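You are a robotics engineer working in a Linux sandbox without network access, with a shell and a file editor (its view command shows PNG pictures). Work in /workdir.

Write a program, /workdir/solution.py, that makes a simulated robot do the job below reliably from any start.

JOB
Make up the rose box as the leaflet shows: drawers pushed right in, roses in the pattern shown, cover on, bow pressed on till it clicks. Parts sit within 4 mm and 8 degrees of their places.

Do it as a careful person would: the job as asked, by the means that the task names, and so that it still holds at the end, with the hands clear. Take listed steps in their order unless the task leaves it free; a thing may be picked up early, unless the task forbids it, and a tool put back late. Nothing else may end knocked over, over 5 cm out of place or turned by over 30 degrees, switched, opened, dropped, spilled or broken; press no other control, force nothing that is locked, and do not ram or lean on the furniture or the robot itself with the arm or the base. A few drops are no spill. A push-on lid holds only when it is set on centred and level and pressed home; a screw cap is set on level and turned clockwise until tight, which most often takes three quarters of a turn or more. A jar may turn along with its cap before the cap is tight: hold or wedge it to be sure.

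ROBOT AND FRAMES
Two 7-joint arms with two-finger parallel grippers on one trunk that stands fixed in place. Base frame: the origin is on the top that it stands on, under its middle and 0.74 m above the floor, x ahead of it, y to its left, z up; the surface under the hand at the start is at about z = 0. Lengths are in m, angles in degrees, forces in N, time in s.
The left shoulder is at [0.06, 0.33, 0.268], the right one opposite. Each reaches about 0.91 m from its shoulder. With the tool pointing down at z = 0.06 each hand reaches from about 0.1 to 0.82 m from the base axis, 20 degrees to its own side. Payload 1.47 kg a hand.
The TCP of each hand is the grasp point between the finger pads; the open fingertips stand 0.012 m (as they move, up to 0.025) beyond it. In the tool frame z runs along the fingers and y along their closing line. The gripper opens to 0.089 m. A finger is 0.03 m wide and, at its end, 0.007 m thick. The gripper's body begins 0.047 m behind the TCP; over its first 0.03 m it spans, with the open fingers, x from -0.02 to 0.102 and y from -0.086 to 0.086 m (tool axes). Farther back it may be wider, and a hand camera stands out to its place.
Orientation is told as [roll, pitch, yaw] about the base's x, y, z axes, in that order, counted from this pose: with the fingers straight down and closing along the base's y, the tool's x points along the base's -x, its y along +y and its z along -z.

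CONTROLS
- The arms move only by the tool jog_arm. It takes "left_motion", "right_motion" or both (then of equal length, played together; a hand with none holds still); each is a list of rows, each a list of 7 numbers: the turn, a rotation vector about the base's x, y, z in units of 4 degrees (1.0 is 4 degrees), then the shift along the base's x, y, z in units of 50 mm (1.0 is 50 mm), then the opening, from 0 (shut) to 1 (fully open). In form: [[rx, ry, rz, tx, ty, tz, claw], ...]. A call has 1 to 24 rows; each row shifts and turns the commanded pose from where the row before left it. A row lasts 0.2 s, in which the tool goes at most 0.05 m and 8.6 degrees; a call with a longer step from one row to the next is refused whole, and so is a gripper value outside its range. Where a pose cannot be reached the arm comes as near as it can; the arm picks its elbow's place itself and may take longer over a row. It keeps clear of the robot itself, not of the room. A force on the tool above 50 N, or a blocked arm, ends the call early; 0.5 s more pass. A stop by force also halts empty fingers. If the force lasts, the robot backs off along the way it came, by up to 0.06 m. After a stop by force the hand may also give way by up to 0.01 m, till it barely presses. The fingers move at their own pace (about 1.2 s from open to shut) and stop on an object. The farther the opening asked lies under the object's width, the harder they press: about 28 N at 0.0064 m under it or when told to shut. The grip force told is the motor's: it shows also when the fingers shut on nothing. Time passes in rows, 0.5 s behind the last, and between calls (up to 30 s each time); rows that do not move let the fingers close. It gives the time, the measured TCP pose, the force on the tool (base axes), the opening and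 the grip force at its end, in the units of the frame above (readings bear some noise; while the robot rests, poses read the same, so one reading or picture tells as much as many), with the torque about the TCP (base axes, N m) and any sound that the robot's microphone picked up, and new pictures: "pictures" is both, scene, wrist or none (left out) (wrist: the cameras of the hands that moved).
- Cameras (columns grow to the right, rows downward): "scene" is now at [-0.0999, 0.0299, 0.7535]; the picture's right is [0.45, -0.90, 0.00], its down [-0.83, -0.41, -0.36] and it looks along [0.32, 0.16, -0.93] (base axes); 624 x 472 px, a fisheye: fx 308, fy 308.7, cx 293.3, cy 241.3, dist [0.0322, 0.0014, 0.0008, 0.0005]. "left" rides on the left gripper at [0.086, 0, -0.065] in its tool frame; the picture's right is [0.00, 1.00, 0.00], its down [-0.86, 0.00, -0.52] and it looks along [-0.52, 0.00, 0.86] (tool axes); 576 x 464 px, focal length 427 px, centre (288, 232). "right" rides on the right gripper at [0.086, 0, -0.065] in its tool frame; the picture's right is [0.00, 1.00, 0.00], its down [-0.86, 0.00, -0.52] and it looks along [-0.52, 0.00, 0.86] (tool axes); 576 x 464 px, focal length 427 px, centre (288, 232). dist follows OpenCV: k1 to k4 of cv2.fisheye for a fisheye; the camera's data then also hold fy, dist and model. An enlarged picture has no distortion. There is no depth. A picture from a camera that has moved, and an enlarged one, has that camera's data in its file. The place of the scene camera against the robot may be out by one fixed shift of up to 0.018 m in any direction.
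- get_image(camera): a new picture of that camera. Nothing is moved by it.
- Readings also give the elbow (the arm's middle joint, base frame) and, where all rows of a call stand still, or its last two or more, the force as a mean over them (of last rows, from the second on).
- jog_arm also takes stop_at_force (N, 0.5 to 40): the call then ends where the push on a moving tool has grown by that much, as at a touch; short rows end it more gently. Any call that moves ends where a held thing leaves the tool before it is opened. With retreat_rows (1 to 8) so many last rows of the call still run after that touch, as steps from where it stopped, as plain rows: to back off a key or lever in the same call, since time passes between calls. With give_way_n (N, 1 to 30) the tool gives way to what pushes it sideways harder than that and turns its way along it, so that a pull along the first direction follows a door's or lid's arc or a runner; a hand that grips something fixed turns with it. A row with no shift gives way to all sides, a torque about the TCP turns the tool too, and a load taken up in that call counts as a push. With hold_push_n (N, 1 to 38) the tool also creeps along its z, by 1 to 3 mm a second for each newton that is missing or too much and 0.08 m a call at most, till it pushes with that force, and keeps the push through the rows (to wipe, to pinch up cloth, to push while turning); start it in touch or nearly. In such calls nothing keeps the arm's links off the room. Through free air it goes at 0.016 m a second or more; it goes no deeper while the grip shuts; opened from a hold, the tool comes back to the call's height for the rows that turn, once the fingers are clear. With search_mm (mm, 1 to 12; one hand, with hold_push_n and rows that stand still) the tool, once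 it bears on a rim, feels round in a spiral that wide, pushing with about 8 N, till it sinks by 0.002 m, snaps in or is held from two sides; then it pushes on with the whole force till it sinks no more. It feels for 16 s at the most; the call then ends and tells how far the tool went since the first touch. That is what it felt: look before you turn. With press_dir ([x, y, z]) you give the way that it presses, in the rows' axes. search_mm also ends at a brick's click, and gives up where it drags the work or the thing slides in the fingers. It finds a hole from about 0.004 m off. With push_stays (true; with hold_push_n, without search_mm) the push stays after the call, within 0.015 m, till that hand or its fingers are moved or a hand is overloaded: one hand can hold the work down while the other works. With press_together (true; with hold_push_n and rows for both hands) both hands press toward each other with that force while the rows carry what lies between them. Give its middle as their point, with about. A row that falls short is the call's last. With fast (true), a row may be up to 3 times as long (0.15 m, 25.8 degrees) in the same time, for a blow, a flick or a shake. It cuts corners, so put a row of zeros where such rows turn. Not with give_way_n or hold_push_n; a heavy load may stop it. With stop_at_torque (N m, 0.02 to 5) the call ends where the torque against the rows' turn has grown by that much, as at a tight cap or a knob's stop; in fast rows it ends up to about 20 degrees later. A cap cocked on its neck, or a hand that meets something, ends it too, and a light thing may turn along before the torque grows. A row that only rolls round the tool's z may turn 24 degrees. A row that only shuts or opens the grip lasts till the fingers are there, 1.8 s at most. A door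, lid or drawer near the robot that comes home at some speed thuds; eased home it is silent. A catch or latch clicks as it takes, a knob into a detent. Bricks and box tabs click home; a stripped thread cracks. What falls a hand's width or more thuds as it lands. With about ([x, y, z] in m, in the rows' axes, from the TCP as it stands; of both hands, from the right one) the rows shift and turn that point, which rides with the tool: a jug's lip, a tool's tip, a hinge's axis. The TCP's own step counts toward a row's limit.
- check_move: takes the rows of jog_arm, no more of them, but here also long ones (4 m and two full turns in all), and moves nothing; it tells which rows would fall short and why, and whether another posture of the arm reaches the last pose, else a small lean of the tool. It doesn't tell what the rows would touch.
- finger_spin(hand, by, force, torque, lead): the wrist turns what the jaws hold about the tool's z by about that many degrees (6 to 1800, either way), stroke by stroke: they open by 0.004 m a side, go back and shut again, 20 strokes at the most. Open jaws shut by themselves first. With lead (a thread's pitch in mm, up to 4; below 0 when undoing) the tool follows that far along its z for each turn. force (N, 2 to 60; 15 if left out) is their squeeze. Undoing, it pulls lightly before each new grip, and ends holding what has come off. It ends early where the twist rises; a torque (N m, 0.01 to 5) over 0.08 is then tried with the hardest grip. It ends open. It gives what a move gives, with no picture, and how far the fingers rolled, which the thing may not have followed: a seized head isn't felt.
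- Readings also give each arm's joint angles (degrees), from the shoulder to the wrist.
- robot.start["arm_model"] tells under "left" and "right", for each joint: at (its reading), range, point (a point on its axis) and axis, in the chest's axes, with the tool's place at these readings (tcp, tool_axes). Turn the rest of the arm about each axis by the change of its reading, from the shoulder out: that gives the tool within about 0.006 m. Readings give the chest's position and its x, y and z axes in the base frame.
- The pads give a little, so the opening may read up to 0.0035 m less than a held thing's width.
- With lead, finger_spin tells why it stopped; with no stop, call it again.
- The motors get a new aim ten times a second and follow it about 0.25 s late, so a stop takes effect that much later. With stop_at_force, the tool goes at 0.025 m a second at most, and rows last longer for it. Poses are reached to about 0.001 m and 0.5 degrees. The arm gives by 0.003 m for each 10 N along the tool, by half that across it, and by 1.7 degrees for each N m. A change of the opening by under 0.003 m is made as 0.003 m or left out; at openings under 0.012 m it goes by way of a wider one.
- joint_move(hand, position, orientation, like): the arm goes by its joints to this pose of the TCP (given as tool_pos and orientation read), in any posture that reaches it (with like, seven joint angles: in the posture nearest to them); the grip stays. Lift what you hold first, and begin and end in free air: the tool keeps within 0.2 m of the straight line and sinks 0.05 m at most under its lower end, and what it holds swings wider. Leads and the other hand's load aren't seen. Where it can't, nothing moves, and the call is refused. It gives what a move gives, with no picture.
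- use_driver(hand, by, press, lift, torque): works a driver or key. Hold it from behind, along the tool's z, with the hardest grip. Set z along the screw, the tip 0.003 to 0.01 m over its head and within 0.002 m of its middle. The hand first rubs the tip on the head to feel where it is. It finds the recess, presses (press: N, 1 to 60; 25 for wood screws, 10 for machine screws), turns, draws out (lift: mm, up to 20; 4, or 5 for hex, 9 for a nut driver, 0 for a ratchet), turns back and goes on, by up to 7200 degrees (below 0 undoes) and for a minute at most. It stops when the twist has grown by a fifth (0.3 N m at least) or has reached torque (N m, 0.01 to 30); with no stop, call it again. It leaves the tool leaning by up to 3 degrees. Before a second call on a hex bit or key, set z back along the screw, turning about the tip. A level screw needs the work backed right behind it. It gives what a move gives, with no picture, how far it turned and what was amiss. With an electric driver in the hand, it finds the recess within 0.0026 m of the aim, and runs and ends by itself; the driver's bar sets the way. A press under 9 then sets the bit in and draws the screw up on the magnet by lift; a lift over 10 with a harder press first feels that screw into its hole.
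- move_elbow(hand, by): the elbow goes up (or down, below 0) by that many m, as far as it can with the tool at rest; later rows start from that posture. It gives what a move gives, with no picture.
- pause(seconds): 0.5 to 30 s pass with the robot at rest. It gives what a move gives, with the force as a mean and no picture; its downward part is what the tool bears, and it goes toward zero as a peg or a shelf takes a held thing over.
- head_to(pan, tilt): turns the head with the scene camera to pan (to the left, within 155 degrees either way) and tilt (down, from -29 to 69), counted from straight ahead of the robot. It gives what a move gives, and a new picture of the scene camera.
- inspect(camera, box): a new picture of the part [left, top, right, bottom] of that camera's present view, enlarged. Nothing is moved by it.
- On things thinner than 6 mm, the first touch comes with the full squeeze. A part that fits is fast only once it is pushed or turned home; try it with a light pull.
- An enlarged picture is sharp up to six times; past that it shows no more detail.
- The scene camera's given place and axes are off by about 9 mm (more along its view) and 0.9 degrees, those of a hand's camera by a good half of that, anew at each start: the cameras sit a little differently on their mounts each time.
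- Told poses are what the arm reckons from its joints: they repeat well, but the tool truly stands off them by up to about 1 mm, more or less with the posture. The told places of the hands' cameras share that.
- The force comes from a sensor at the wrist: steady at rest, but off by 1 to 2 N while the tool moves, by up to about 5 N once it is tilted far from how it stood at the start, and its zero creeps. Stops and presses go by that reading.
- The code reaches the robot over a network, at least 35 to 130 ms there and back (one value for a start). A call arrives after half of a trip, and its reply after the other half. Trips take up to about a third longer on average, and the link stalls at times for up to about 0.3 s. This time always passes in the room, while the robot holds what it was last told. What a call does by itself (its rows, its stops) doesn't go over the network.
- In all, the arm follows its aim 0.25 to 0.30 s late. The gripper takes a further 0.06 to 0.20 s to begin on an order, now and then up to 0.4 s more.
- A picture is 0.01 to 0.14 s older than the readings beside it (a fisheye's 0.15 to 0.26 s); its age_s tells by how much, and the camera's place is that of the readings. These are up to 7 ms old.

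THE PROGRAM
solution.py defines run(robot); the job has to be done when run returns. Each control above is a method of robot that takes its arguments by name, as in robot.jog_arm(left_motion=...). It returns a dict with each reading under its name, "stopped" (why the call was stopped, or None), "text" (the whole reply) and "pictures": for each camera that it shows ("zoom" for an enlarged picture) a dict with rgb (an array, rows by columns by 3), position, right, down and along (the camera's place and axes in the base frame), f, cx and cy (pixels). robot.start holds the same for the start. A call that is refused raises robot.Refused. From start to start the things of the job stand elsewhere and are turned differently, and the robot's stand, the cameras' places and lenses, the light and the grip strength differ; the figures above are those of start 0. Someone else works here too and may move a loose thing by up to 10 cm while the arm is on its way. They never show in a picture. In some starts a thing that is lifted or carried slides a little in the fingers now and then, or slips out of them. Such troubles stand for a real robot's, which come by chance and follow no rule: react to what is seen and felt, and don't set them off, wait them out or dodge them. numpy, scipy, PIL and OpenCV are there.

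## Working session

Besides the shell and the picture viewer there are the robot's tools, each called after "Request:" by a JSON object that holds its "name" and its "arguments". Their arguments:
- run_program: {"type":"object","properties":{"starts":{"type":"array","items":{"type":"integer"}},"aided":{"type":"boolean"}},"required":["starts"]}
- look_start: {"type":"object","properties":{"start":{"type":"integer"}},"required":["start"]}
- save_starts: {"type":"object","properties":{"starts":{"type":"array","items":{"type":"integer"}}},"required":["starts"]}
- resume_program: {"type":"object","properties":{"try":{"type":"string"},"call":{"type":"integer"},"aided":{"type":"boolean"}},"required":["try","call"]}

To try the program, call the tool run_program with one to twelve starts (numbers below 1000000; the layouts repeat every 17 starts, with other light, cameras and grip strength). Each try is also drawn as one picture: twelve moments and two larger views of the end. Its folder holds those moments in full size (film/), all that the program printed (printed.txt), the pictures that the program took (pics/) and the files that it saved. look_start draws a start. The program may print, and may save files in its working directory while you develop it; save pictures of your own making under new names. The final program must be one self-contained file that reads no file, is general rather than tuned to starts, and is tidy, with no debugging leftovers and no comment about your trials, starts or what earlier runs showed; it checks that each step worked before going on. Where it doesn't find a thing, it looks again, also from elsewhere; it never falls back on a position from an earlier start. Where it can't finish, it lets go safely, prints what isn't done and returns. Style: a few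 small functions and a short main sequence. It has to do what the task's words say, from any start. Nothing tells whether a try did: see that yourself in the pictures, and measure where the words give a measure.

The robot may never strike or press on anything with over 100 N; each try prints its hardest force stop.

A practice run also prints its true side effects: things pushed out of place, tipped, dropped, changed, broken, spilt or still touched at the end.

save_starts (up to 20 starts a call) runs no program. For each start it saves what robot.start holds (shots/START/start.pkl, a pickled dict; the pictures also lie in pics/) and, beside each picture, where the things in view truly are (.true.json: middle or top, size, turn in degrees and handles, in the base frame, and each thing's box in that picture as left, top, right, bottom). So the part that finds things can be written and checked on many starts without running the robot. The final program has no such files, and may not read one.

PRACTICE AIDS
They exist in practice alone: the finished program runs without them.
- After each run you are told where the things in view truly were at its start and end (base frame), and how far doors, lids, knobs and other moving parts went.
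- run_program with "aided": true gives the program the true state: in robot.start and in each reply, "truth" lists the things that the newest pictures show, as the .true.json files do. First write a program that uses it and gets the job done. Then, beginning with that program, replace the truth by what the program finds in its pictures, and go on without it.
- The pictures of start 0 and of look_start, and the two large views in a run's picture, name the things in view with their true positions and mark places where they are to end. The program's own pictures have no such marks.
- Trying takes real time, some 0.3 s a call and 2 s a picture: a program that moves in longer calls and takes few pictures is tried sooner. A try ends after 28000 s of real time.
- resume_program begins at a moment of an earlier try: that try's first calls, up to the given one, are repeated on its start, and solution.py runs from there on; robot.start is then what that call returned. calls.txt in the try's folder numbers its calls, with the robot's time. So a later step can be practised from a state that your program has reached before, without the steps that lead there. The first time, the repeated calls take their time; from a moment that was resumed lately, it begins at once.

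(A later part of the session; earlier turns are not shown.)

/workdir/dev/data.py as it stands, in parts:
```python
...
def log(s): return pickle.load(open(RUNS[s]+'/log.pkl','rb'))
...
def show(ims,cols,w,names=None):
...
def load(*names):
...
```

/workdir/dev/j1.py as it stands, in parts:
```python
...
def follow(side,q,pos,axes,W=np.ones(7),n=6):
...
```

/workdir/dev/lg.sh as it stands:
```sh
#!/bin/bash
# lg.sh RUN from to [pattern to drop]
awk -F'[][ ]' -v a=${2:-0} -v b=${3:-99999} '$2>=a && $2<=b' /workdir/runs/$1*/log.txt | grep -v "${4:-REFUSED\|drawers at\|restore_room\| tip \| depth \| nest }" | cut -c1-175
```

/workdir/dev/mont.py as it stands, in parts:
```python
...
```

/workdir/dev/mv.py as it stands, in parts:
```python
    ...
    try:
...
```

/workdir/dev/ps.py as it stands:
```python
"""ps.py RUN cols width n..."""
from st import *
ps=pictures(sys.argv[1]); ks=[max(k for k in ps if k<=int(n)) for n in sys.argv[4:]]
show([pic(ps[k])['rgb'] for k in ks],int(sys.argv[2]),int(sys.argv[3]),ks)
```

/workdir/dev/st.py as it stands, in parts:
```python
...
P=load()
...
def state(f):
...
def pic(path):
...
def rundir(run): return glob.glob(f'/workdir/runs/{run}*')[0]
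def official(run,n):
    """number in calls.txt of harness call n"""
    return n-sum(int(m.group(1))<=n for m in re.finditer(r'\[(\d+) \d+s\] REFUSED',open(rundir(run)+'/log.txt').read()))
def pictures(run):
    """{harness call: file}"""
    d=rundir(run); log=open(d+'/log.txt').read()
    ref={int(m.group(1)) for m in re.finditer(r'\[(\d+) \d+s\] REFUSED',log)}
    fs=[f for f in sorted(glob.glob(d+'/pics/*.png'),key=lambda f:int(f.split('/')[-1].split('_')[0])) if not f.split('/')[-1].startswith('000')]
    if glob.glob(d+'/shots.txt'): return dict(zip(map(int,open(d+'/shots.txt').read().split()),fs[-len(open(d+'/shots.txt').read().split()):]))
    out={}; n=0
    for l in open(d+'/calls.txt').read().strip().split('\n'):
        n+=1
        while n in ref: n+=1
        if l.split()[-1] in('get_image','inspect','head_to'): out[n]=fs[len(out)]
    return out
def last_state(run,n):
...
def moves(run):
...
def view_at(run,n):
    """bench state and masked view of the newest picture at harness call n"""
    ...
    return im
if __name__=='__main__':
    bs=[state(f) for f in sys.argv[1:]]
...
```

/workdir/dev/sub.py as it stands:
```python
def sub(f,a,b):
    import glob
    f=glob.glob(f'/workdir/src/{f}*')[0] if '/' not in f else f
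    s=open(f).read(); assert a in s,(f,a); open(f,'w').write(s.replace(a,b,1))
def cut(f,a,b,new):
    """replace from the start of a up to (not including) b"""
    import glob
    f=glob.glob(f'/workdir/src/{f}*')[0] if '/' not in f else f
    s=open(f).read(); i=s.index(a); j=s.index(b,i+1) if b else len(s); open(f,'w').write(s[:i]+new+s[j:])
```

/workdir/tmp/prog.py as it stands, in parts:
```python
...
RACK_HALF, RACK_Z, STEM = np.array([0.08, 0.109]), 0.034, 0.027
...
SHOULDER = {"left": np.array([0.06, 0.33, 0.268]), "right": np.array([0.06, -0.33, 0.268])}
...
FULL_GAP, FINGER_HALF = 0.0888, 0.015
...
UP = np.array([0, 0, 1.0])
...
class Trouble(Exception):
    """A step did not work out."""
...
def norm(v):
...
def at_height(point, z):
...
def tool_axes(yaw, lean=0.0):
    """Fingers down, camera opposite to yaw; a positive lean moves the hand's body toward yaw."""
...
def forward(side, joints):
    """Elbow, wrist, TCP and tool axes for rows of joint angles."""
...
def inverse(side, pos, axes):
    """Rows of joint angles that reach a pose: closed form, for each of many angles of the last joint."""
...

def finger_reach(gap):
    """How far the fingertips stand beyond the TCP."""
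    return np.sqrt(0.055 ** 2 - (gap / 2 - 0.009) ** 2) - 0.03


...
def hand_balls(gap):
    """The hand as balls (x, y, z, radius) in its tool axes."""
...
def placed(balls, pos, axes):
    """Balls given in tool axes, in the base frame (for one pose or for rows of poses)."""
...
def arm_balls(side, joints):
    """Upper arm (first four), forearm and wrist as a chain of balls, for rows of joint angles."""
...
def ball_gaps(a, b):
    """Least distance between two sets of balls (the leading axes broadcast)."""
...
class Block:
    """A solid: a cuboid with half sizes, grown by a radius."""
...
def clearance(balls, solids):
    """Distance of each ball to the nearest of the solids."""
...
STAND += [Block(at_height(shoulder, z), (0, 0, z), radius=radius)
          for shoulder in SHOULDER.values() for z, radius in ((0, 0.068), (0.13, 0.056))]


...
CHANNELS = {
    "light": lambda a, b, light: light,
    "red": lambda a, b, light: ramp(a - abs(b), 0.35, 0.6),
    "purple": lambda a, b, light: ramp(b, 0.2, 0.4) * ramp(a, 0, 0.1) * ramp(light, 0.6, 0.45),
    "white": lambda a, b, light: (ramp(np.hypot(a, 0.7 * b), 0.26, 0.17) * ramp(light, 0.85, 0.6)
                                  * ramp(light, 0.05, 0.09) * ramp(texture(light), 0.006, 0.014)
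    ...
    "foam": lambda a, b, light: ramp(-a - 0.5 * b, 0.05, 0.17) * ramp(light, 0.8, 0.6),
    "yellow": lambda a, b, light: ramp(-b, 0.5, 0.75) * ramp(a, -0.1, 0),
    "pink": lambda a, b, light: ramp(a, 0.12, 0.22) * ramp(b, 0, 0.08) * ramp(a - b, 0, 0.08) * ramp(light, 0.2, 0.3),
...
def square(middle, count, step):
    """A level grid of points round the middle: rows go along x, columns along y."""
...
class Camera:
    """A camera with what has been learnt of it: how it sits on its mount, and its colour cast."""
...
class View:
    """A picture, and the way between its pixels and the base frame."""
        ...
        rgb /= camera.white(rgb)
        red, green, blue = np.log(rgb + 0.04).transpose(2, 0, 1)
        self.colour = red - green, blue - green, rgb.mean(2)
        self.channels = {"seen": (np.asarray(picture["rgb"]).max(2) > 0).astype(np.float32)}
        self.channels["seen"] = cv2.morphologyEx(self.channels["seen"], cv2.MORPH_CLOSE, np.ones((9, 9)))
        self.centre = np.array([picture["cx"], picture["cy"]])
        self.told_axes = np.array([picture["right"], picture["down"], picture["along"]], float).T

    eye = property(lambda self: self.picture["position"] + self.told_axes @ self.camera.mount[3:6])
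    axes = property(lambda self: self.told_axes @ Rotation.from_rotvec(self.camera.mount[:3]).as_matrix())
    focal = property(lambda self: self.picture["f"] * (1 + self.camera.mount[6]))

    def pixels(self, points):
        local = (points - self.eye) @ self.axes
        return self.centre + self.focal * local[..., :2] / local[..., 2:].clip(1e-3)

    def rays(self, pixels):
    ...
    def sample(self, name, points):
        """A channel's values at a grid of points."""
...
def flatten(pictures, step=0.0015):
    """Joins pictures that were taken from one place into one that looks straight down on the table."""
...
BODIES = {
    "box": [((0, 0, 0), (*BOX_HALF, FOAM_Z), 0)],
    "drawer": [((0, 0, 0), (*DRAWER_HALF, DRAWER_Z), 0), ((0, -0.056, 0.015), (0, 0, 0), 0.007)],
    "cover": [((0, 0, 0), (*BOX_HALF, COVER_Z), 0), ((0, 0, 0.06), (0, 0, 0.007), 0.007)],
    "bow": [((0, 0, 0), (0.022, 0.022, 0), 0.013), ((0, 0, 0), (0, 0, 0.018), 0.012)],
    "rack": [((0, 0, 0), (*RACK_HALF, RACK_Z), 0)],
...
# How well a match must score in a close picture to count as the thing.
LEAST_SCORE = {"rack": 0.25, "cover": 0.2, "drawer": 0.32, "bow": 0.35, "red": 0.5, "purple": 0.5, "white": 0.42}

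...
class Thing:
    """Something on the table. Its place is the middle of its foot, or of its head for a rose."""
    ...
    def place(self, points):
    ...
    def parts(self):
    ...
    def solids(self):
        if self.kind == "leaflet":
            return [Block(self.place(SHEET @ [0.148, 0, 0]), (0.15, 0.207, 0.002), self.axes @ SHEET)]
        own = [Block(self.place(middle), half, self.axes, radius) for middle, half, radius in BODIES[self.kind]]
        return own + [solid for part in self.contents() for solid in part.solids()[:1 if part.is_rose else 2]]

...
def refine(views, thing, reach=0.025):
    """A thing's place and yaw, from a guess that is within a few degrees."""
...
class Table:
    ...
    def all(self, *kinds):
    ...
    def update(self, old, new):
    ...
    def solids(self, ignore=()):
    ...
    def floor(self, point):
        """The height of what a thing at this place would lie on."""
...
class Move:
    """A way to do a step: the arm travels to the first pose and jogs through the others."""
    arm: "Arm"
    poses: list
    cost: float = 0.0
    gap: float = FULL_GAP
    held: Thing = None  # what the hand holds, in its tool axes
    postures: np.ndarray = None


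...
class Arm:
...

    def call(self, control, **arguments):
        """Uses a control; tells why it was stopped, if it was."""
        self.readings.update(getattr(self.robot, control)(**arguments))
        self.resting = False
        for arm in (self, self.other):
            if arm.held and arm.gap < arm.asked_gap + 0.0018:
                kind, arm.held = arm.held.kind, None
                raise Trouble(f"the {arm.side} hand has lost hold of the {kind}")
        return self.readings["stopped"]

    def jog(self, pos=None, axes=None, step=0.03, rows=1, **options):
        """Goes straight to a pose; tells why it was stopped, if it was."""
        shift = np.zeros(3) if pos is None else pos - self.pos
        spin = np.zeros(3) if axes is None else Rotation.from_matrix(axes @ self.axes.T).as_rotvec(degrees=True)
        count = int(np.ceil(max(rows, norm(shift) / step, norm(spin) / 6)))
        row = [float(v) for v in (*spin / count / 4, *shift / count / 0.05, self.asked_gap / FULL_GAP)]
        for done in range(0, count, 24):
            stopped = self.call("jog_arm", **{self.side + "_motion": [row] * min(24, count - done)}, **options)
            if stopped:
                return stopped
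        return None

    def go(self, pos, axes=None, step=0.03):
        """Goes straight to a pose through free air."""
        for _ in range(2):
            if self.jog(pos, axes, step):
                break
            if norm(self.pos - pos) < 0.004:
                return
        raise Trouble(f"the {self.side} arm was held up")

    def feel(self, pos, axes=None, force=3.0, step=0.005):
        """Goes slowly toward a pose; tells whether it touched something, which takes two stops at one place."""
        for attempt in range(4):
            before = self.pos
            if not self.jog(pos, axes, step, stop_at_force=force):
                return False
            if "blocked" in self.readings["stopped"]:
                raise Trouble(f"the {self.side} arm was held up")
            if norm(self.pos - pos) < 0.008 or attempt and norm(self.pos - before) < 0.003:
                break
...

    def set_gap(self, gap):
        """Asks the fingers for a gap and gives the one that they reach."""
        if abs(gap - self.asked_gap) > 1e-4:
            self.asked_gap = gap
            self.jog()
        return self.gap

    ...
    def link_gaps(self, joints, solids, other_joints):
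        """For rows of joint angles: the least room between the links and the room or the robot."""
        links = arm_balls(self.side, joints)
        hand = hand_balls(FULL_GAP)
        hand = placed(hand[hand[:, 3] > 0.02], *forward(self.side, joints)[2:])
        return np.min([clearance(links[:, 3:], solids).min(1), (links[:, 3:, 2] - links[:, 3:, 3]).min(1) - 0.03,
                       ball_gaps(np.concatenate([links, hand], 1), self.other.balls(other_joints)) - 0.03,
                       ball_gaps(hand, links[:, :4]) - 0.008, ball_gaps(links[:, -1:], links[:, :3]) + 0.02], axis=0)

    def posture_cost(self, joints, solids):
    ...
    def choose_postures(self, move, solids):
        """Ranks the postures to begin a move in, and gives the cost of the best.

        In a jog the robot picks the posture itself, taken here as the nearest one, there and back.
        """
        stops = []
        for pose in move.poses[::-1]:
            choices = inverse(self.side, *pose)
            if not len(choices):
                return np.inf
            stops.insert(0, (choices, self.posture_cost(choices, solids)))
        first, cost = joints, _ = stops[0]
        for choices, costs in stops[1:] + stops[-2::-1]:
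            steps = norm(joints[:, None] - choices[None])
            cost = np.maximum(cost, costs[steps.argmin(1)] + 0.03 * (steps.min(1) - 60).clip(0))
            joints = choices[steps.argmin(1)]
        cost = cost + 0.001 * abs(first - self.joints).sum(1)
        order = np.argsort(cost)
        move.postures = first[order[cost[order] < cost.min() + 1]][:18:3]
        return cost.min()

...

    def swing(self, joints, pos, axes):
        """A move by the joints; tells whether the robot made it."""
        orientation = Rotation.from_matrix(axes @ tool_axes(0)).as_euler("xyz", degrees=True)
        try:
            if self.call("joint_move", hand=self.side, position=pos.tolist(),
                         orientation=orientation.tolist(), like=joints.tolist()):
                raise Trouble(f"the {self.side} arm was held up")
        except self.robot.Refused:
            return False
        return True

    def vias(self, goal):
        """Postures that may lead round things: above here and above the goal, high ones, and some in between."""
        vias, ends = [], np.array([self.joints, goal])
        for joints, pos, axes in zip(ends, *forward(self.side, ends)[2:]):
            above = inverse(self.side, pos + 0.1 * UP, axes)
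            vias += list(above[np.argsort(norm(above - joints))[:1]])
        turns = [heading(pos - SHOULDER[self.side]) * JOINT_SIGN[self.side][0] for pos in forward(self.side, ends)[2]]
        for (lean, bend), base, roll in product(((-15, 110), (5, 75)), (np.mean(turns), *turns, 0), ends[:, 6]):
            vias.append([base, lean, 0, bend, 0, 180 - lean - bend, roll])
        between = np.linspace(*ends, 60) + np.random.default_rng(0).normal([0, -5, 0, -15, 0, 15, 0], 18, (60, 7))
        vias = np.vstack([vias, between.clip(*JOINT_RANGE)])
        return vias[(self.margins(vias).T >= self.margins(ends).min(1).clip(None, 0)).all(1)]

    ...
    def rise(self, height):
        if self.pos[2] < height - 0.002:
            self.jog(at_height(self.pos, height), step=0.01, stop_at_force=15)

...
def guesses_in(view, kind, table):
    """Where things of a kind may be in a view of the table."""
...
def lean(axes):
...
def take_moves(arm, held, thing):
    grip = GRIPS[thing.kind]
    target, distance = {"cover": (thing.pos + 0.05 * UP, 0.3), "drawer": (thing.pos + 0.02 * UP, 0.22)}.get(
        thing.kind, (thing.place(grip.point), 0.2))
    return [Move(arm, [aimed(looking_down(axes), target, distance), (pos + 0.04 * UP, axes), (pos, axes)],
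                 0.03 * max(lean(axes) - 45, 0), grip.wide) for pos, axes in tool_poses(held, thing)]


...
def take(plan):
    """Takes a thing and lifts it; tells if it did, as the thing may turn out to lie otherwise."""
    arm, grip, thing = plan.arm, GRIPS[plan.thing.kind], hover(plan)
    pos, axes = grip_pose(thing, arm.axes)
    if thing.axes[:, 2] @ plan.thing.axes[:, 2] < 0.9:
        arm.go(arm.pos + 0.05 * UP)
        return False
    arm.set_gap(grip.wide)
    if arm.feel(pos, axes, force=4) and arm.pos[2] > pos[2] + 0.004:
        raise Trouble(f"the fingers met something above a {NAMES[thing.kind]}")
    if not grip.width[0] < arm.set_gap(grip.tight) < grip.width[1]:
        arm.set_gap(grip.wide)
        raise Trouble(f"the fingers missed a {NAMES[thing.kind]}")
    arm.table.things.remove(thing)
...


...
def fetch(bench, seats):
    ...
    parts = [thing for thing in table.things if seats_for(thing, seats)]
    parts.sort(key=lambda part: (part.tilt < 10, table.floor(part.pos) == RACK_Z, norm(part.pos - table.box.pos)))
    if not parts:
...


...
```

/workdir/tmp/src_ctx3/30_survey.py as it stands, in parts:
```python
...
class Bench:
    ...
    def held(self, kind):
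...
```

View /workdir/tmp/a.png

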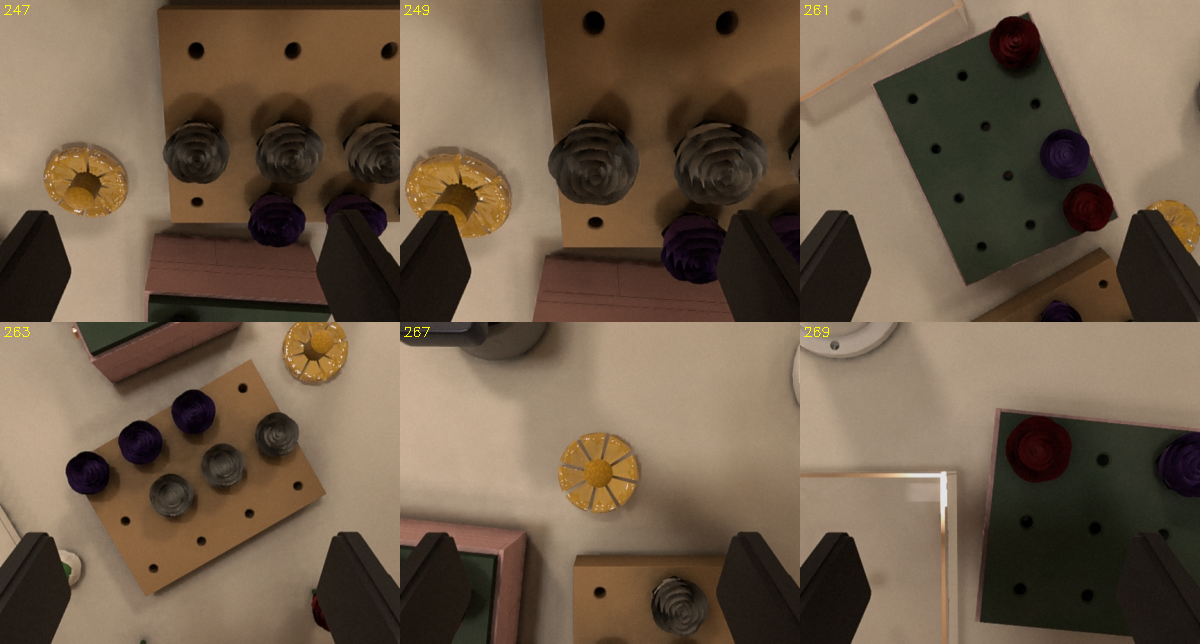

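```bash
cd /workdir && cat dev/data.py | head -40; cat > dev/rp.py <<'E'
"""rp.py RUN statefile code [trace,fns]: replays recorded replies to the present code"""
from st import *
class Refused(Exception): pass
class Fake:
    Refused=Refused
    def __init__(s,run,n):
        s.n=n; s.m={m['n']:m for m in moves(run)}; s.p=pictures(run)
        s.ref={int(m.group(1)) for m in re.finditer(r'\[(\d+) \d+s\] REFUSED',open(rundir(run)+'/log.txt').read())}
    def __getattr__(s,name):
        def g(**k):
            s.n+=1
            if s.n in s.ref: raise Refused()
            if name in('get_image','inspect','head_to'):
                if s.n not in s.p: print('DIVERGED',s.n,name); raise SystemExit
                p=pic(s.p[s.n]); p={k:(np.array(v) if isinstance(v,list) else v) for k,v in p.items()}
                return dict(pictures={k:p for k in('left','right','scene','zoom')})
            m=s.m.get(s.n)
            if not m or m['name']!=name or ('position' in k and P.norm(np.subtract(k['position'],m['k']['position']))>0.01): print('DIVERGED',s.n,name); raise SystemExit
            return dict(m['r'],text='')
        return g
def fmt(a):
    if isinstance(a,P.Thing): return f'{a.kind}({a.pos[0]:.3f},{a.pos[1]:.3f},{a.pos[2]:.3f} y{a.yaw:.0f} t{a.tilt:.0f} s{a.score:.2f})'
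    if isinstance(a,(list,tuple)): return '['+' '.join(map(fmt,a))+']'
    if isinstance(a,P.View): return 'v'
    return str(a) if isinstance(a,(int,str,bool,float,type(None))) else ''
def trace(name,R):
    f=getattr(P,name)
    def g(*a,**k):
        r=f(*a,**k); print(R.n,name,*[fmt(b) for b in a],'->',fmt(r)); return r
    setattr(P,name,g)
def setup(run,tag,traces=()):
    b=state(glob.glob(rundir(run)+f'/state_{tag}*.pkl')[0]); R=Fake(run,int(tag.split('_')[0]))
    for o in (b,*b.arms): o.robot=R
    for t in traces: trace(t,R)
    return b
if __name__=='__main__':
    bench=setup(sys.argv[1],sys.argv[2],sys.argv[4].split(',') if len(sys.argv)>4 else ())
    exec(sys.argv[3],{**vars(P),'bench':bench})
E
ls runs/028_start9/*.pkl; cd dev; python3 rp.py 028_start9 253_survey "survey(bench)" sight,sweep
```

```text
import pickle,glob,sys,numpy as np,cv2
sys.path.insert(0,'/workdir/dev')
from mont import montage
RUNS={int(d.split('start')[1]):d for d in sorted(glob.glob('/workdir/runs/014_start8')+glob.glob('/workdir/runs/015_*'))}
def log(s): return pickle.load(open(RUNS[s]+'/log.pkl','rb'))
def truth(L):
    T={}
    for p in L:
        for a in p['truth'] or []: T[(a['name'],tuple(np.round(a['centre'],2)))]=a
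    return list(T.values())
def show(ims,cols,w,names=None):
    ims=[np.ascontiguousarray(np.clip(i if i.ndim==3 else np.dstack([i]*3),0,255).astype(np.uint8)[...,::-1]) for i in ims]
    cv2.imwrite('/workdir/tmp/a.png',montage(ims,cols,w,[str(n) for n in (names or range(len(ims)))]))
def load(*names):
    src=''.join(open(f).read() for f in sorted(glob.glob('/workdir/src/*.py')))
    open('/workdir/tmp/prog.py','w').write(src); sys.path.insert(0,'/workdir/tmp')
    import prog; return prog
runs/028_start9/moves.pkl
runs/028_start9/state_0_survey.pkl
runs/028_start9/state_109_fetch.pkl
runs/028_start9/state_123_survey.pkl
runs/028_start9/state_155_fetch.pkl
runs/028_start9/state_155_make_room.pkl
runs/028_start9/state_155_surveyed.pkl
runs/028_start9/state_190_fetch.pkl
runs/028_start9/state_190_restore_room.pkl
runs/028_start9/state_208_fetch.pkl
runs/028_start9/state_226_fetch.pkl
runs/028_start9/state_244_fetch.pkl
runs/028_start9/state_253_survey.pkl
runs/028_start9/state_60_make_room.pkl
runs/028_start9/state_60_surveyed.pkl
runs/028_start9/state_75_fetch.pkl
261 sweep  [v] 0 -> None
263 sight  [v] rack(0.334,0.149,0.000 y-90 t0 s0.55) -> rack(0.334,0.154,0.000 y-90 t0 s0.45)
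265 sight  [v] cover(0.334,-0.305,0.000 y0 t0 s0.44) -> cover(0.335,-0.304,0.000 y-0 t0 s0.54)
267 sight  [v] bow(0.152,0.092,0.000 y0 t0 s0.35) -> None
267 sight  [v] purple(0.303,0.087,0.046 y0 t0 s0.99) -> purple(0.306,0.095,0.053 y0 t0 s0.96)
267 sight  [v] purple(0.368,0.087,0.046 y0 t0 s0.99) -> purple(0.364,0.095,0.053 y0 t0 s0.96)
267 sight  [v] purple(0.433,0.087,0.046 y0 t0 s0.97) -> purple(0.423,0.094,0.053 y0 t0 s0.90)
269 sight  [v] red(0.232,-0.184,0.046 y0 t0 s0.86) -> red(0.216,-0.156,0.093 y0 t0 s1.01)
271 sight  [v v] red(0.216,-0.156,0.093 y0 t0 s1.01) -> red(0.217,-0.156,0.093 y0 t0 s0.91)
273 sight  [v] red(0.279,0.339,0.046 y0 t0 s0.83) -> red(0.284,0.334,0.046 y0 t0 s0.96)
275 sight  [v v] red(0.284,0.334,0.046 y0 t0 s0.96) -> red(0.284,0.334,0.046 y0 t0 s0.90)
277 sight  [v] red(0.490,0.289,0.046 y0 t0 s0.82) -> red(0.487,0.286,0.046 y0 t0 s0.95)
279 sight  [v v] red(0.487,0.286,0.046 y0 t0 s0.95) -> red(0.486,0.287,0.046 y0 t0 s0.91)
279 sight  [v] white(0.238,0.152,0.046 y0 t0 s0.85) -> white(0.250,0.152,0.053 y0 t0 s0.83)
279 sight  [v] white(0.368,0.152,0.046 y0 t0 s0.80) -> white(0.364,0.154,0.053 y0 t0 s0.75)
279 sight  [v] white(0.304,0.151,0.046 y0 t0 s0.80) -> white(0.307,0.153,0.053 y0 t0 s0.77)
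279 sight  [v] white(0.522,0.171,0.019 y-120 t135 s0.62) -> white(0.518,0.169,0.019 y-102 t168 s0.53)
279 sight  [v v] white(0.518,0.169,0.019 y-102 t168 s0.53) -> white(0.519,0.170,0.019 y-102 t168 s0.48)Traceback (most recent call last):
  File "/workdir/dev/rp.py", line 38, in <module>
    exec(sys.argv[3],{**vars(P),'bench':bench})
    ~~~~^^^^^^^^^^^^^^^^^^^^^^^^^^^^^^^^^^^^^^^
  File "<string>", line 1, in <module>
  File "/workdir/tmp/prog.py", line 1251, in survey
    sweep(bench, more, 10)
    ~~~~~^^^^^^^^^^^^^^^^^
  File "/workdir/dev/rp.py", line 29, in g
    r=f(*a,**k); print(R.n,name,*[fmt(b) for b in a],'->',fmt(r)); return r
  File "/workdir/tmp/prog.py", line 1154, in sweep
    view = look(move for distance in (0.38, 0.3) for move in look_moves(bench.arms, spot, distance, (80, 65)))
  File "/workdir/tmp/prog.py", line 1041, in look
    move = begin(moves)
  File "/workdir/tmp/prog.py", line 1020, in begin
    if move.arm.travel(move):
       ~~~~~~~~~~~~~~~^^^^^^
  File "/workdir/tmp/prog.py", line 981, in travel
    refused = next((joints for joints, pose in zip(way, poses) if not self.swing(joints, *pose)), None)
  File "/workdir/tmp/prog.py", line 981, in <genexpr>
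    refused = next((joints for joints, pose in zip(way, poses) if not self.swing(joints, *pose)), None)
                                                                      ~~~~~~~~~~^^^^^^^^^^^^^^^
  File "/workdir/tmp/prog.py", line 936, in swing
    raise Trouble(f"the {self.side} arm was held up")
prog.Trouble: the right arm was held up
```

```bash
cd /workdir/dev && grep -oh "bow([^)]*)" ../runs/02[2-8]*/surveys.txt | sed 's/.* s//' | tr -d ')' | sort -n | tr '\n' ' '; cat > j2.py <<'E'
from st import *
b,arm,v=view_at('028_start9',267)
t=P.refine([v],P.Thing('bow',np.array([0.152,0.092,0])))
print(t.score,t.pos)
g=P.square(t.pos+0.008*P.UP,60,0.001)
a,bb,l=[cv2.remap(c,v.pixels(g).astype(np.float32),None,1) for c in v.colour]
print(np.percentile(a[40:80,40:80],[5,50,95]),np.percentile(bb[40:80,40:80],[5,50,95]),a[:10,:10].mean(),bb[:10,:10].mean())
show([cv2.remap(v.picture['rgb'],v.pixels(g).astype(np.float32),None,1),255*v.sample('yellow',g),255*(-bb)],3,300)
E
python3 j2.py
```

```text
0.40 0.42 0.42 0.42 0.46 0.46 0.46 0.47 0.47 0.48 0.48 0.48 0.50 0.50 0.51 0.51 0.52 0.52 0.53 0.53 0.53 0.53 0.53 0.54 0.54 0.54 0.54 0.55 0.55 0.56 0.56 0.57 0.58 0.58 0.58 0.58 0.59 0.59 0.62 0.64 0.65 0.68 0.71 0.34950628876686096 [0.15071468 0.09226869 0.        ]
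[0.10059935 0.15631284 0.2648671 ] [-1.22647531 -0.5548645  -0.19869313] -0.020119183 0.015056156
```

View /workdir/tmp/a.png

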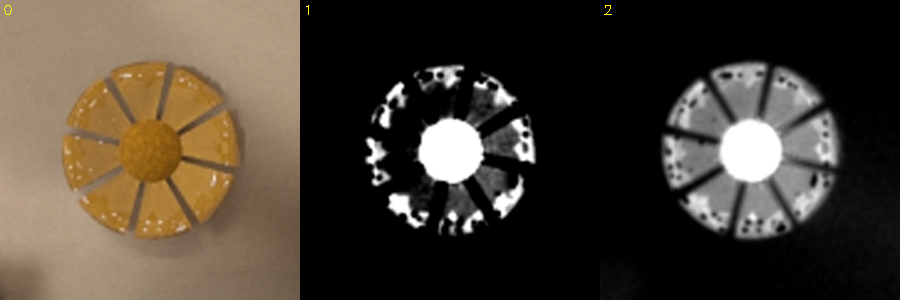

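```bash
cd /workdir/dev && ls ../runs | tr '\n' ' '; cat > j3.py <<'E'
from st import *
import os
ramp=P.ramp
old=P.CHANNELS['yellow']; new=lambda a,b,light: ramp(-b-a,0.17,0.33)*ramp(a,-0.1,0)*ramp(-b,0.28,0.42)
def scenes():
    for d in sorted(glob.glob('/workdir/runs/0[12]*')):
        fs=sorted(glob.glob(d+'/pics/*zoom.png'))[:3]
        if len(fs)==3 and int(os.path.basename(d)[:3]) in (15,21,22,23,24,25,26,27,28):
            yield d,[{k:(np.array(v) if isinstance(v,list) else v) for k,v in pic(f).items()} for f in fs]
if __name__=='__main__':
  for d,ps in scenes():
    fl=P.flatten(ps); out=[]
    for ch in (old,new):
        P.CHANNELS['yellow']=ch; v=P.View(P.Camera(),fl)
        g=P.guesses_in(v,'bow',None); out.append(' '.join(f'({x.pos[0]:.2f},{x.pos[1]:.2f}){x.score:.2f}' for x in g[:1])+' '+' '.join(f'{x.score:.2f}' for x in g[1:]))
    print(os.path.basename(d),' | '.join(out))
E
python3 j3.py
```

```text
002_start0 003_start0 004_start16 004_start6 004_start8 004_start9 005_start2 006_start2 007_start2 008_start2 009_start3 010_start3 011_start3 012_start2 013_start6 014_start6 014_start8 015_start0 015_start1 015_start10 015_start12 015_start13 015_start15 015_start16 015_start4 015_start5 015_start6 015_start7 015_start9 016_start4 016_start5 017_start2 018_start2 019_start2 020_start2 021_start2 022_start2 023_start2 024_start2 025_start2 026_start2 026_start3 027_start0 027_start1 027_start3 027_start9 028_start0 028_start1 028_start5 028_start9 015_start0 (0.48,0.05)0.60 0.26 0.24 | (0.48,0.05)0.91 0.29 0.27
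015_start1 (0.48,0.03)0.40 0.22 0.20 | (0.47,0.03)0.83 0.25 0.23
015_start10 (0.38,0.03)0.44 0.22 0.20 | (0.38,0.02)0.84 0.24 0.22
015_start12 (0.50,-0.01)0.50 0.21 0.20 | (0.49,-0.01)0.93 0.23 0.23
015_start13 (0.47,-0.01)0.47 0.22 0.19 | (0.47,-0.01)0.90 0.25 0.23
015_start15 (0.47,0.34)0.47 0.22 0.22 | (0.47,0.34)0.92 0.25 0.25
015_start16 (0.45,-0.02)0.37 0.21 0.18 | (0.46,-0.02)0.71 0.23 0.20
015_start4 (0.50,0.23)0.41 0.23 0.22 | (0.50,0.23)0.83 0.25 0.24
015_start5 (0.45,0.37)0.54 0.24 0.23 | (0.45,0.37)0.94 0.26 0.26
015_start6 (0.45,0.02)0.43 0.21 0.20 | (0.45,0.01)0.85 0.24 0.23
015_start7 (0.52,0.40)0.51 0.26 0.25 | (0.52,0.39)0.92 0.29 0.29
015_start9 (0.48,-0.02)0.42 0.22 0.20 | (0.48,-0.02)0.86 0.25 0.23
022_start2 (0.46,-0.06)0.36 0.25 0.22 | (0.46,-0.06)0.53 0.24 0.22
026_start2 (0.46,-0.06)0.40 0.22 0.20 | (0.47,-0.06)0.77 0.24 0.22
026_start3 (0.47,0.02)0.47 0.22 0.19 | (0.47,0.02)0.85 0.24 0.22
027_start0 (0.48,0.05)0.59 0.26 0.24 | (0.48,0.05)0.91 0.29 0.27
027_start1 (0.48,0.03)0.40 0.23 0.20 | (0.47,0.03)0.81 0.25 0.22
027_start3 (0.47,0.02)0.46 0.22 0.19 | (0.47,0.02)0.86 0.24 0.22
027_start9 (0.48,-0.02)0.41 0.22 0.19 | (0.48,-0.01)0.87 0.25 0.23
028_start0 (0.48,0.05)0.61 0.26 0.24 | (0.48,0.05)0.91 0.29 0.27
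028_start1 (0.48,0.03)0.40 0.22 0.20 | (0.47,0.03)0.81 0.25 0.22
028_start5 (0.45,0.37)0.54 0.24 0.24 | (0.45,0.37)0.94 0.27 0.26
028_start9 (0.48,-0.02)0.43 0.22 0.20 | (0.48,-0.02)0.86 0.25 0.23
```

```bash
cd /workdir && dev/lg.sh 028_start9 105 125 REFUSED; python3 dev/mv.py 028_start9 114 123; echo; dev/lg.sh 028_start0 0 125; grep -o "red([^>]*>" runs/028_start0/surveys.txt | tr '\n' ' '; grep -h "lost hold\|thud" runs/02*/log.txt | cut -c1-150
```

```text
[109 199s] drawer out 0.0001 0.0005
[109 199s] == fetch [13] real 163 cpu 23
[109 199s] drawers at [1.0]
[109 199s] plan drawer(0.546,-0.322,0.000 y100 s0.55)<0.9,0.4 0.0> right 13 1.7 180
[116 210s] hover drawer(0.545,-0.322,0.000 y101 s0.65)<0.8,0.3 0.6> [-0.0007 -0.0005  0.    ] 0.52
[121 217s]    text: stopped in row 2 (right hand): the held thing left the tool; the commanded pose is now the measured one
[121 217s] TROUBLE the right hand has lost hold of the drawer | call:801 < jog:811 < go:819 < take:1406
115 jog r [ 0.578 -0.316  0.072] [ 51  34 -54 115  36  49 147] elb [ 0.21 -0.21  0.49] [ 0.3  0.1 -0.2] 0.0888 
117 jog r [ 0.578 -0.316  0.073] [ 51  34 -54 115  36  49 147] elb [ 0.21 -0.21  0.49] [ 0.2  0.1 -0.2] 0.0708 
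118 jog r [ 0.578 -0.316  0.032] [ 48  38 -49 115  41  45 144] elb [ 0.23 -0.2   0.48] [ 0.1  0.5 -0.4] 0.0708 
119 jog r [ 0.578 -0.316  0.034] [ 48  38 -49 115  40  45 144] elb [ 0.23 -0.2   0.48] [-0.3  0.4  2.2] 0.0548 
120 jog r [ 0.577 -0.316  0.082] [ 52  33 -55 115  34  50 148] elb [ 0.21 -0.21  0.5 ] [ 0.3  0.4 -1.1] 0.0548 
121 jog r [ 0.577 -0.316  0.123] [ 55  29 -59 113  30  55 151] elb [ 0.19 -0.22  0.51] [ 0.3  0.5 -0.1] 0.044 STOP
122 jog r [ 0.578 -0.316  0.201] [ 59  22 -65 108  22  64 156] elb [ 0.17 -0.24  0.53] [0.4 0.4 0.4] 0.044 
123 jog r [ 0.578 -0.316  0.201] [ 59  22 -65 108  22  64 156] elb [ 0.17 -0.24  0.53] [ 0.1  0.3 -0.1] 0.0884 

[54 101s] surveyed walls [0.71, 0.48] missing {} real 90s
[54 101s] == make_room real 90 cpu 18
[54 101s] room 5.7 [0. 0. 0.] [cover(0.301,-0.296,0.000 y-1 s0.62)<-0.5,0.0 0.4>] left 6
[54 101s] set aside cover(0.301,-0.296,0.000 y-1 s0.62)<-0.5,0.0 0.4> right [ 0.13 -0.55  0.  ] 3.5 2.5
[59 128s] hover cover(0.303,-0.296,0.000 y-1 s0.55)<0.7,0.1 0.4> [-0.      0.0001  0.    ] 0.85
[68 147s] == fetch [12 13] real 128 cpu 27
[68 147s] plan drawer(0.430,-0.138,0.000 y-175 s0.60)<0.0,1.0 -0.2> right 13 3.1 180
[75 156s] hover drawer(0.430,-0.139,0.000 y-175 s0.69)<0.3,0.8 -0.2> [-0.0002  0.0002  0.    ] 0.58
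[82 169s] check_box 0.0007 0.75
[92 189s] drawer out 0.0406 -0.0015
[102 208s] drawer out 0.0002 -0.0016
[102 208s] == fetch [12] real 173 cpu 28
[102 208s] plan drawer(0.509,-0.322,0.000 y-173 s0.61)<-0.1,1.2 0.6> right 12 6.7 168
[108 218s] hover drawer(0.509,-0.323,0.000 y-173 s0.74)<0.3,0.7 0.6> [-0.0002 -0.0001  0.    ] 0.57
[115 230s] check_box 0.0013 0.75
[125 250s] drawer out 0.0416 -0.0002
red(0.305,0.285,0.046 y0 s0.87)<-0.6,1.9 t0> red(0.286,0.198,0.053 y0 s0.87)<-1.8,1.1 t0> red(0.391,0.299,0.046 y0 s0.87)<-0.9,0.2 t0> red(0.235,0.368,0.019 y-104 t80 s0.80)<-0.4,0.7 t80> [422 598s]    text: heard: thud
[422 598s] TROUBLE the right hand has lost hold of the cover | call:789 < jog:799 < go:806 < take:1349
[121 217s] TROUBLE the right hand has lost hold of the drawer | call:801 < jog:811 < go:819 < take:1406
```

```bash
cd /workdir && ls runs/028_start0/ runs/028_start0/film; cat runs/028_start0/shots.txt; python3 - <<'E'
import sys; sys.path.insert(0,'/workdir/dev')
from st import *
b=last_state('028_start0',137); roses=[t for t in b.table.things if t.kind=='red' and t.pos[2]<0.05 and t.tilt<5]
last={}
for m in moves('028_start0'):
    s=m['side']; q=np.array(m['r'][s+'_joint angles'])
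    if s in last:
        J=np.linspace(last[s],q,17); h=P.placed(P.hand_balls(0.088),*P.forward(s,J)[2:]); l=P.arm_balls(s,J)
        g=[P.clearance(np.concatenate([h,l],1),r.solids()).min() for r in roses]
        if min(g)<0.05: print(m['n'],s,np.round(g,3))
    last[s]=q
fs=sorted(glob.glob('/workdir/runs/028_start0/film/*.png'))
show([cv2.imread(f)[...,::-1] for f in fs[3:12:1]],3,420)
E
```

```text
runs/028_start0/:
calls.txt
film
film.png
log.txt
moves.pkl
pics
printed.txt
shots.txt
solution.py
state_0_survey.pkl
state_102_fetch.pkl
state_137_fetch.pkl
state_137_restore_room.pkl
state_54_make_room.pkl
state_54_surveyed.pkl
state_68_fetch.pkl
surveys.txt

runs/028_start0/film:
00_0s.png
01_17s.png
02_36s.png
03_57s.png
04_76s.png
05_95s.png
06_130s.png
07_156s.png
08_187s.png
09_221s.png
10_261s.png
11_299s.png
3 4 5 6 10 12 14 18 20 22 25 29 32 34 36 38 40 42 44 48 50 52 54 57 59 70 73 75 82 92 102 104 106 108 115 125 137 140 142 139 left [0.029 0.111]
141 left [0.015 0.074]
143 left [0.015 0.074]
144 left [-0.012  0.064]
145 left [-0.021  0.062]
146 left [-0.021  0.062]
147 left [-0.021  0.062]
148 left [0.03  0.082]
```

View /workdir/tmp/a.png

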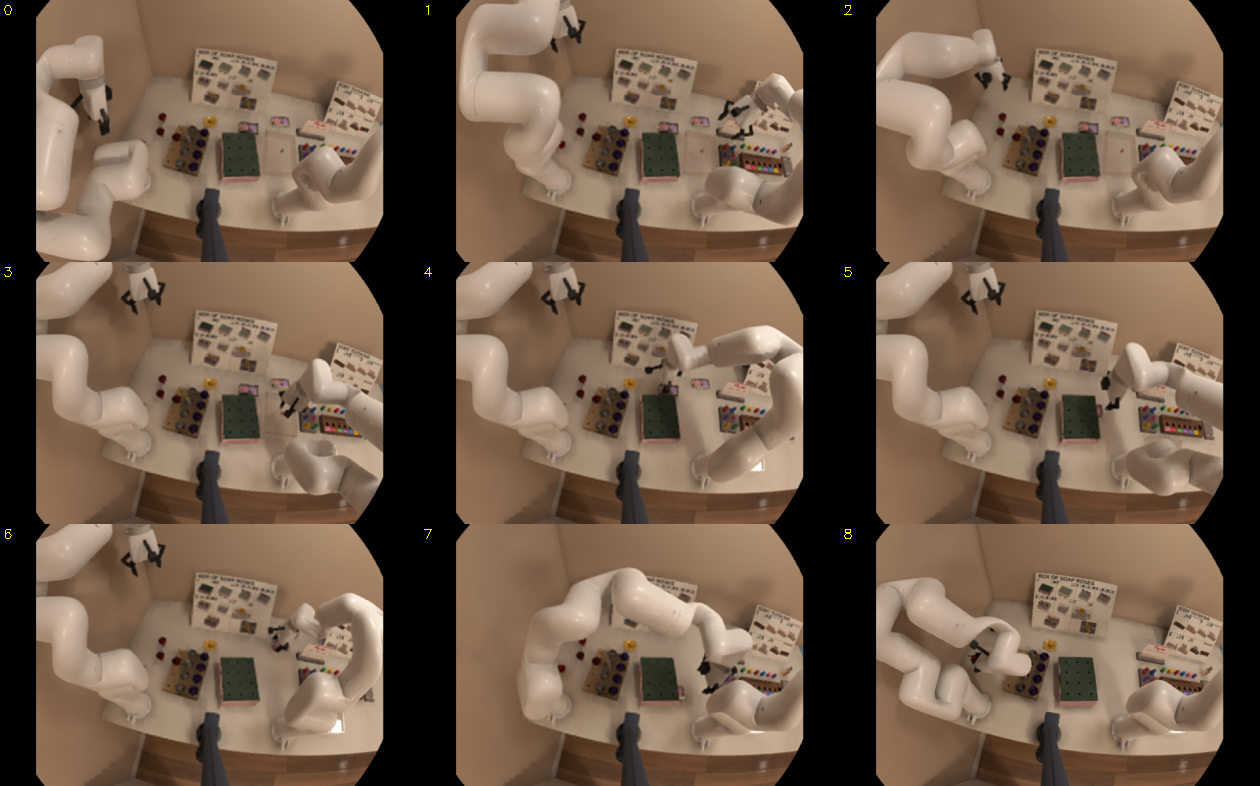

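```bash
cd /workdir && python3 - <<'E'
import sys; sys.path.insert(0,'/workdir/dev')
from st import *
b=last_state('028_start0',137); roses=[t for t in b.table.things if t.kind=='red' and t.pos[2]<0.05 and t.tilt<5]
for m in moves('028_start0'):
    if m['n']<139: continue
    s=m['side']; q=np.array(m['r'][s+'_joint angles']); gap=m['r'][s+'_finger_gap']
    hb=P.hand_balls(gap); pos,ax=[x[0] for x in P.forward(s,q)[2:]]
    g=P.clearance(P.placed(hb,pos,ax),roses[0].solids()); print(m['n'],gap,g.min().round(4),hb[g.argmin()],P.lean(ax).round(),((roses[0].pos-pos)@ax).round(3))
E
python3 dev/ps.py 028_start0 2 500 140 142; python3 - <<'E'
import pickle
d=pickle.load(open('/workdir/shots/0/start.pkl','rb')) if __import__('os').path.exists('/workdir/shots/0/start.pkl') else None
print([j['range'] for j in d['arm_model']['left']['joints']] if d and 'joints' in d['arm_model']['left'] else d['arm_model']['left'].keys())
E
```

```text
139 0.0885 0.0286 [-0.012       0.04725     0.00921892  0.003     ] 60.0 [-0.025  0.089  0.037]
141 0.0885 0.0151 [ 0.       0.07425 -0.055    0.017  ] 60.0 [-0.042  0.086 -0.027]
143 0.0471 0.0234 [ 0.       0.05355 -0.055    0.017  ] 60.0 [-0.043  0.086 -0.027]
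144 0.0471 0.0023 [ 0.       0.05355 -0.055    0.017  ] 60.0 [-0.018  0.087 -0.043]
145 0.0471 -0.0032 [ 0.       0.05355 -0.055    0.017  ] 60.0 [-0.007  0.086 -0.047]
146 0.03 0.0052 [ 0.     0.045 -0.055  0.017] 60.0 [-0.008  0.086 -0.047]
147 0.03 0.0411 [ 0.     0.045 -0.055  0.017] 60.0 [-0.056  0.086 -0.02 ]
148 0.03 0.07 [ 0.     0.045 -0.055  0.017] 61.0 [-0.085  0.086 -0.005]
dict_keys(['at', 'range', 'point', 'axis', 'slides', 'tcp', 'tool_axes'])
```

View /workdir/tmp/a.png

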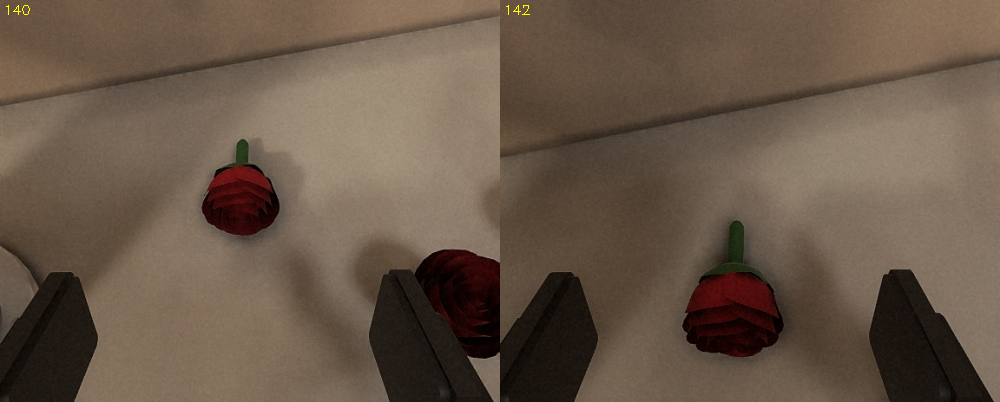

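```bash
cd /workdir && python3 - <<'E'
import pickle
d=pickle.load(open('/workdir/shots/0/start.pkl','rb')); print(d['arm_model']['left']['range'])
E
cat > dev/ed.py <<'E'
from sub import *
sub('15','"yellow": lambda a, b, light: ramp(-b, 0.5, 0.75) * ramp(a, -0.1, 0),','"yellow": lambda a, b, light: ramp(-b - a, 0.17, 0.33) * ramp(-b, 0.28, 0.42) * ramp(a, -0.1, 0),')
sub('16','"bow": 0.35, "red"','"bow": 0.45, "red"')
sub('10','''def finger_reach(gap):''','''def follow(side, joints, pos, axes):
    """The postures on the straight way to a pose, if the joints turn as little as they can."""
    way = [joints]
    for steps_left in (5, 4, 3, 2, 1):
        _, _, places, frames = forward(side, way[-1] + np.r_[np.zeros((1, 7)), 0.01 * np.eye(7)])
        places, frames = np.r_[places, [pos]], np.r_[frames, [axes]]
        changes = np.c_[places - places[0], Rotation.from_matrix(frames @ frames[0].T).as_rotvec()]
        way.append(way[-1] + 0.01 * np.linalg.pinv(changes[1:8].T) @ changes[8] / steps_left)
    return np.array(way)


def finger_reach(gap):''')
sub('16','''        own = [Block(self.place(middle), half, self.axes, radius) for middle, half, radius in BODIES[self.kind]]''',
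'''        berth = 0.007 if self.is_rose and self.pos[2] < 0.05 else 0  # a loose rose topples or rolls at a touch
        own = [Block(self.place(middle), half, self.axes, radius + berth) for middle, half, radius in BODIES[self.kind]]''')
cut('20','    def call(self','    def set_gap','''    def call(self, control, **arguments):
        """Uses a control; tells why it was stopped, if it was."""
        self.readings.update(getattr(self.robot, control)(**arguments))
        self.resting = False
        for arm in (self, self.other):
            if arm.held and arm.gap < arm.asked_gap + 0.0018:
                kind, arm.held = arm.held.kind, None
                raise Trouble(f"the {arm.side} hand has lost hold of the {kind}")
        return self.readings["stopped"]

    def nears_wall(self, pos, axes):
        """Whether the elbow, which the robot places itself in a jog, would drift against a wall."""
        gaps = clearance(arm_balls(self.side, follow(self.side, self.joints, pos, axes))[:, 3:], self.table.walls).min(1)
        return gaps.min() < min(gaps[0] - 0.002, 0)

    def jog(self, pos=None, axes=None, step=0.03, rows=1, **options):
        """Goes straight to a pose; tells why it was stopped, if it was."""
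        pos, axes = self.pos if pos is None else pos, self.axes if axes is None else axes
        if self.nears_wall(pos, axes):
            raise Trouble(f"the {self.side} elbow would come too near to a wall")
        shift, spin = pos - self.pos, Rotation.from_matrix(axes @ self.axes.T).as_rotvec(degrees=True)
        count = int(np.ceil(max(rows, norm(shift) / step, norm(spin) / 6)))
        row = [float(v) for v in (*spin / count / 4, *shift / count / 0.05, self.asked_gap / FULL_GAP)]
        for done in range(0, count, 24):
            stopped = self.call("jog_arm", **{self.side + "_motion": [row] * min(24, count - done)}, **options)
            if stopped:
                return stopped
        return None

    def go(self, pos, axes=None, step=0.03):
        """Goes a short way to a pose through free air; by the joints, where the elbow has to be kept off a wall."""
        axes = self.axes if axes is None else axes
        if self.nears_wall(pos, axes):
            choices = inverse(self.side, pos, axes)
            choices = choices[clearance(arm_balls(self.side, choices)[:, 3:], self.table.walls).min(1) > 0]
            if len(choices) and self.swing(choices[norm(choices - self.joints).argmin()], pos, axes):
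                return
        for _ in range(2):
            stopped = self.jog(pos, axes, step)
            if norm(self.pos - pos) < 0.004:
                return
            if stopped and "left the tool" not in stopped:
                break
        raise Trouble(f"the {self.side} arm was held up")

    def feel(self, pos, axes=None, force=3.0, step=0.005, expected=0.008):
        """Goes slowly toward a pose; tells whether it touched something.

        Farther from the pose than a touch is expected, it takes two stops at one place to count as one.
        """
        for attempt in range(4):
            before = self.pos
            if not self.jog(pos, axes, step, stop_at_force=force):
                return False
            if "blocked" in self.readings["stopped"]:
                raise Trouble(f"the {self.side} arm was held up")
            if norm(self.pos - pos) < expected or attempt and norm(self.pos - before) < 0.003:
                break
        return True

''')
sub('20','''                       ball_gaps(hand, links[:, :4]) - 0.008, ball_gaps(links[:, -1:], links[:, :3]) + 0.02], axis=0)''',
'''                       ball_gaps(hand, links[:, :4]) - 0.008, ball_gaps(links[:, -1:], links[:, :3]) + 0.02,
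                       clearance(hand, [BEHIND]).min(1)], axis=0)''')
sub('10','''          for shoulder in SHOULDER.values() for z, radius in ((0, 0.068), (0.13, 0.056))]''',
'''          for shoulder in SHOULDER.values() for z, radius in ((0, 0.068), (0.13, 0.056))]
BEHIND = Block(np.array([-1, 0, 0]), (0.97, 0, 2), radius=0.09)  # the hands stay away from the mast and what is behind it''')
cut('20','    def swing(self','    def vias','''    def swing(self, joints, pos, axes):
        """A move by the joints; tells whether the robot made it, and in that posture."""
        orientation = Rotation.from_matrix(axes @ tool_axes(0)).as_euler("xyz", degrees=True)
        try:
            if self.call("joint_move", hand=self.side, position=pos.tolist(),
                         orientation=orientation.tolist(), like=joints.tolist()):
                raise Trouble(f"the {self.side} arm was held up")
        except self.robot.Refused:
            return False
        return norm(np.subtract(*forward(self.side, [joints, self.joints])[0])) < 0.04

''')
sub('20','''            self.jog(at_height(self.pos, height), step=0.01, stop_at_force=15)''','''            above = at_height(self.pos, height)
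            self.go(above) if self.nears_wall(above, self.axes) else self.jog(above, step=0.01, stop_at_force=15)''')
sub('40','''(pos + 0.04 * UP, axes), (pos, axes)],
                 0.03 * max(lean(axes) - 45, 0), grip.wide) for''','''(pos + 0.04 * UP, axes), (pos, axes)],
                 0.03 * max(lean(axes) - 45, 0), grip.wide, lift=grip.lift + 0.04) for''')
sub('20','''    postures: np.ndarray = None
''','''    lift: float = 0.0  # by which the arm goes up from the last pose, if it doesn't go back the way it came
    postures: np.ndarray = None
''')
cut('20','        stops = []','        cost = cost + 0.001','''        stops, (pos, axes) = [], move.poses[-1]
        for pose in move.poses[::-1] + [(pos + move.lift * UP, axes)] * bool(move.lift):
            choices = inverse(self.side, *pose)
            if not len(choices):
                return np.inf
            stops.append((choices, self.posture_cost(choices, solids)))
        there = stops[len(move.poses) - 1::-1]
        first, cost = joints, _ = there[0]
        for choices, costs in there[1:] + (stops[-1:] if move.lift else stops[1:]):
            steps = norm(joints[:, None] - choices[None])
            cost = np.maximum(cost, costs[steps.argmin(1)] + 0.03 * (steps.min(1) - 60).clip(0))
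            joints = choices[steps.argmin(1)]
''')
sub('40','if arm.feel(pos, axes, force=4) and','if arm.feel(pos, axes, force=4, expected=0.004) and')
sub('90','''    parts.sort(key=lambda part: (part.tilt < 10, table.floor(part.pos) == RACK_Z, norm(part.pos - table.box.pos)))''',
'''    loose = [part for part in parts if table.floor(part.pos) != RACK_Z]
    awkward = [part for part in loose if part.tilt > 10
               and all(other.tilt > 10 or norm(other.pos - part.pos) > 0.14 for other in loose)]
    parts.sort(key=lambda part: (part not in awkward, part not in loose, part.tilt > 10, norm(part.pos - table.box.pos)))''')
E
cd dev && python3 ed.py && python3 pl.py 028_start0:137 028_start9:244 028_start1:100 028_start5:100 027_start3:100 026_start2:100
```

```text
[[-175.0, 175.0], [-116.0, 118.0], [-175.0, 175.0], [-3.0, 181.0], [-175.0, 175.0], [-95.0, 178.0], [-175.0, 175.0]]
028_start0 red[0.24 0.37]t80:NONE 0s | white[0.22 0.15]t0:r1.2/2 1s
028_start9 bow[0.15 0.09]t0:r1.2/2 1s | white[0.52 0.17]t168:NONE 0s
028_start1 drawer[ 0.45 -0.11]t0:NONE 0s | drawer[ 0.52 -0.34]t0:NONE 0s | red[0.05 0.17]t0:r3.5/2 2s | white[0.19 0.17]t0:r2.2/2 2s
028_start5 cover[0.25 0.09]t0:l0.9/2 0s | drawer[0.42 0.13]t0:l3.0/2 0s | drawer[0.56 0.07]t0:l3.0/2 0s | red[0.28 0.69]t0:l0.8/2 0s | red[0.5  0.61]t0:l0.8/2 0s
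027_start3 drawer[ 0.52 -0.32]t0:r3.6/1 0s | white[0.13 0.1 ]t0:r1.6/2 1s
026_start2 drawer[ 0.53 -0.35]t0:r4.5/1 0s | red[0.19 0.19]t0:r2.6/2 3s | white[0.18 0.14]t0:r1.7/2 1s
```

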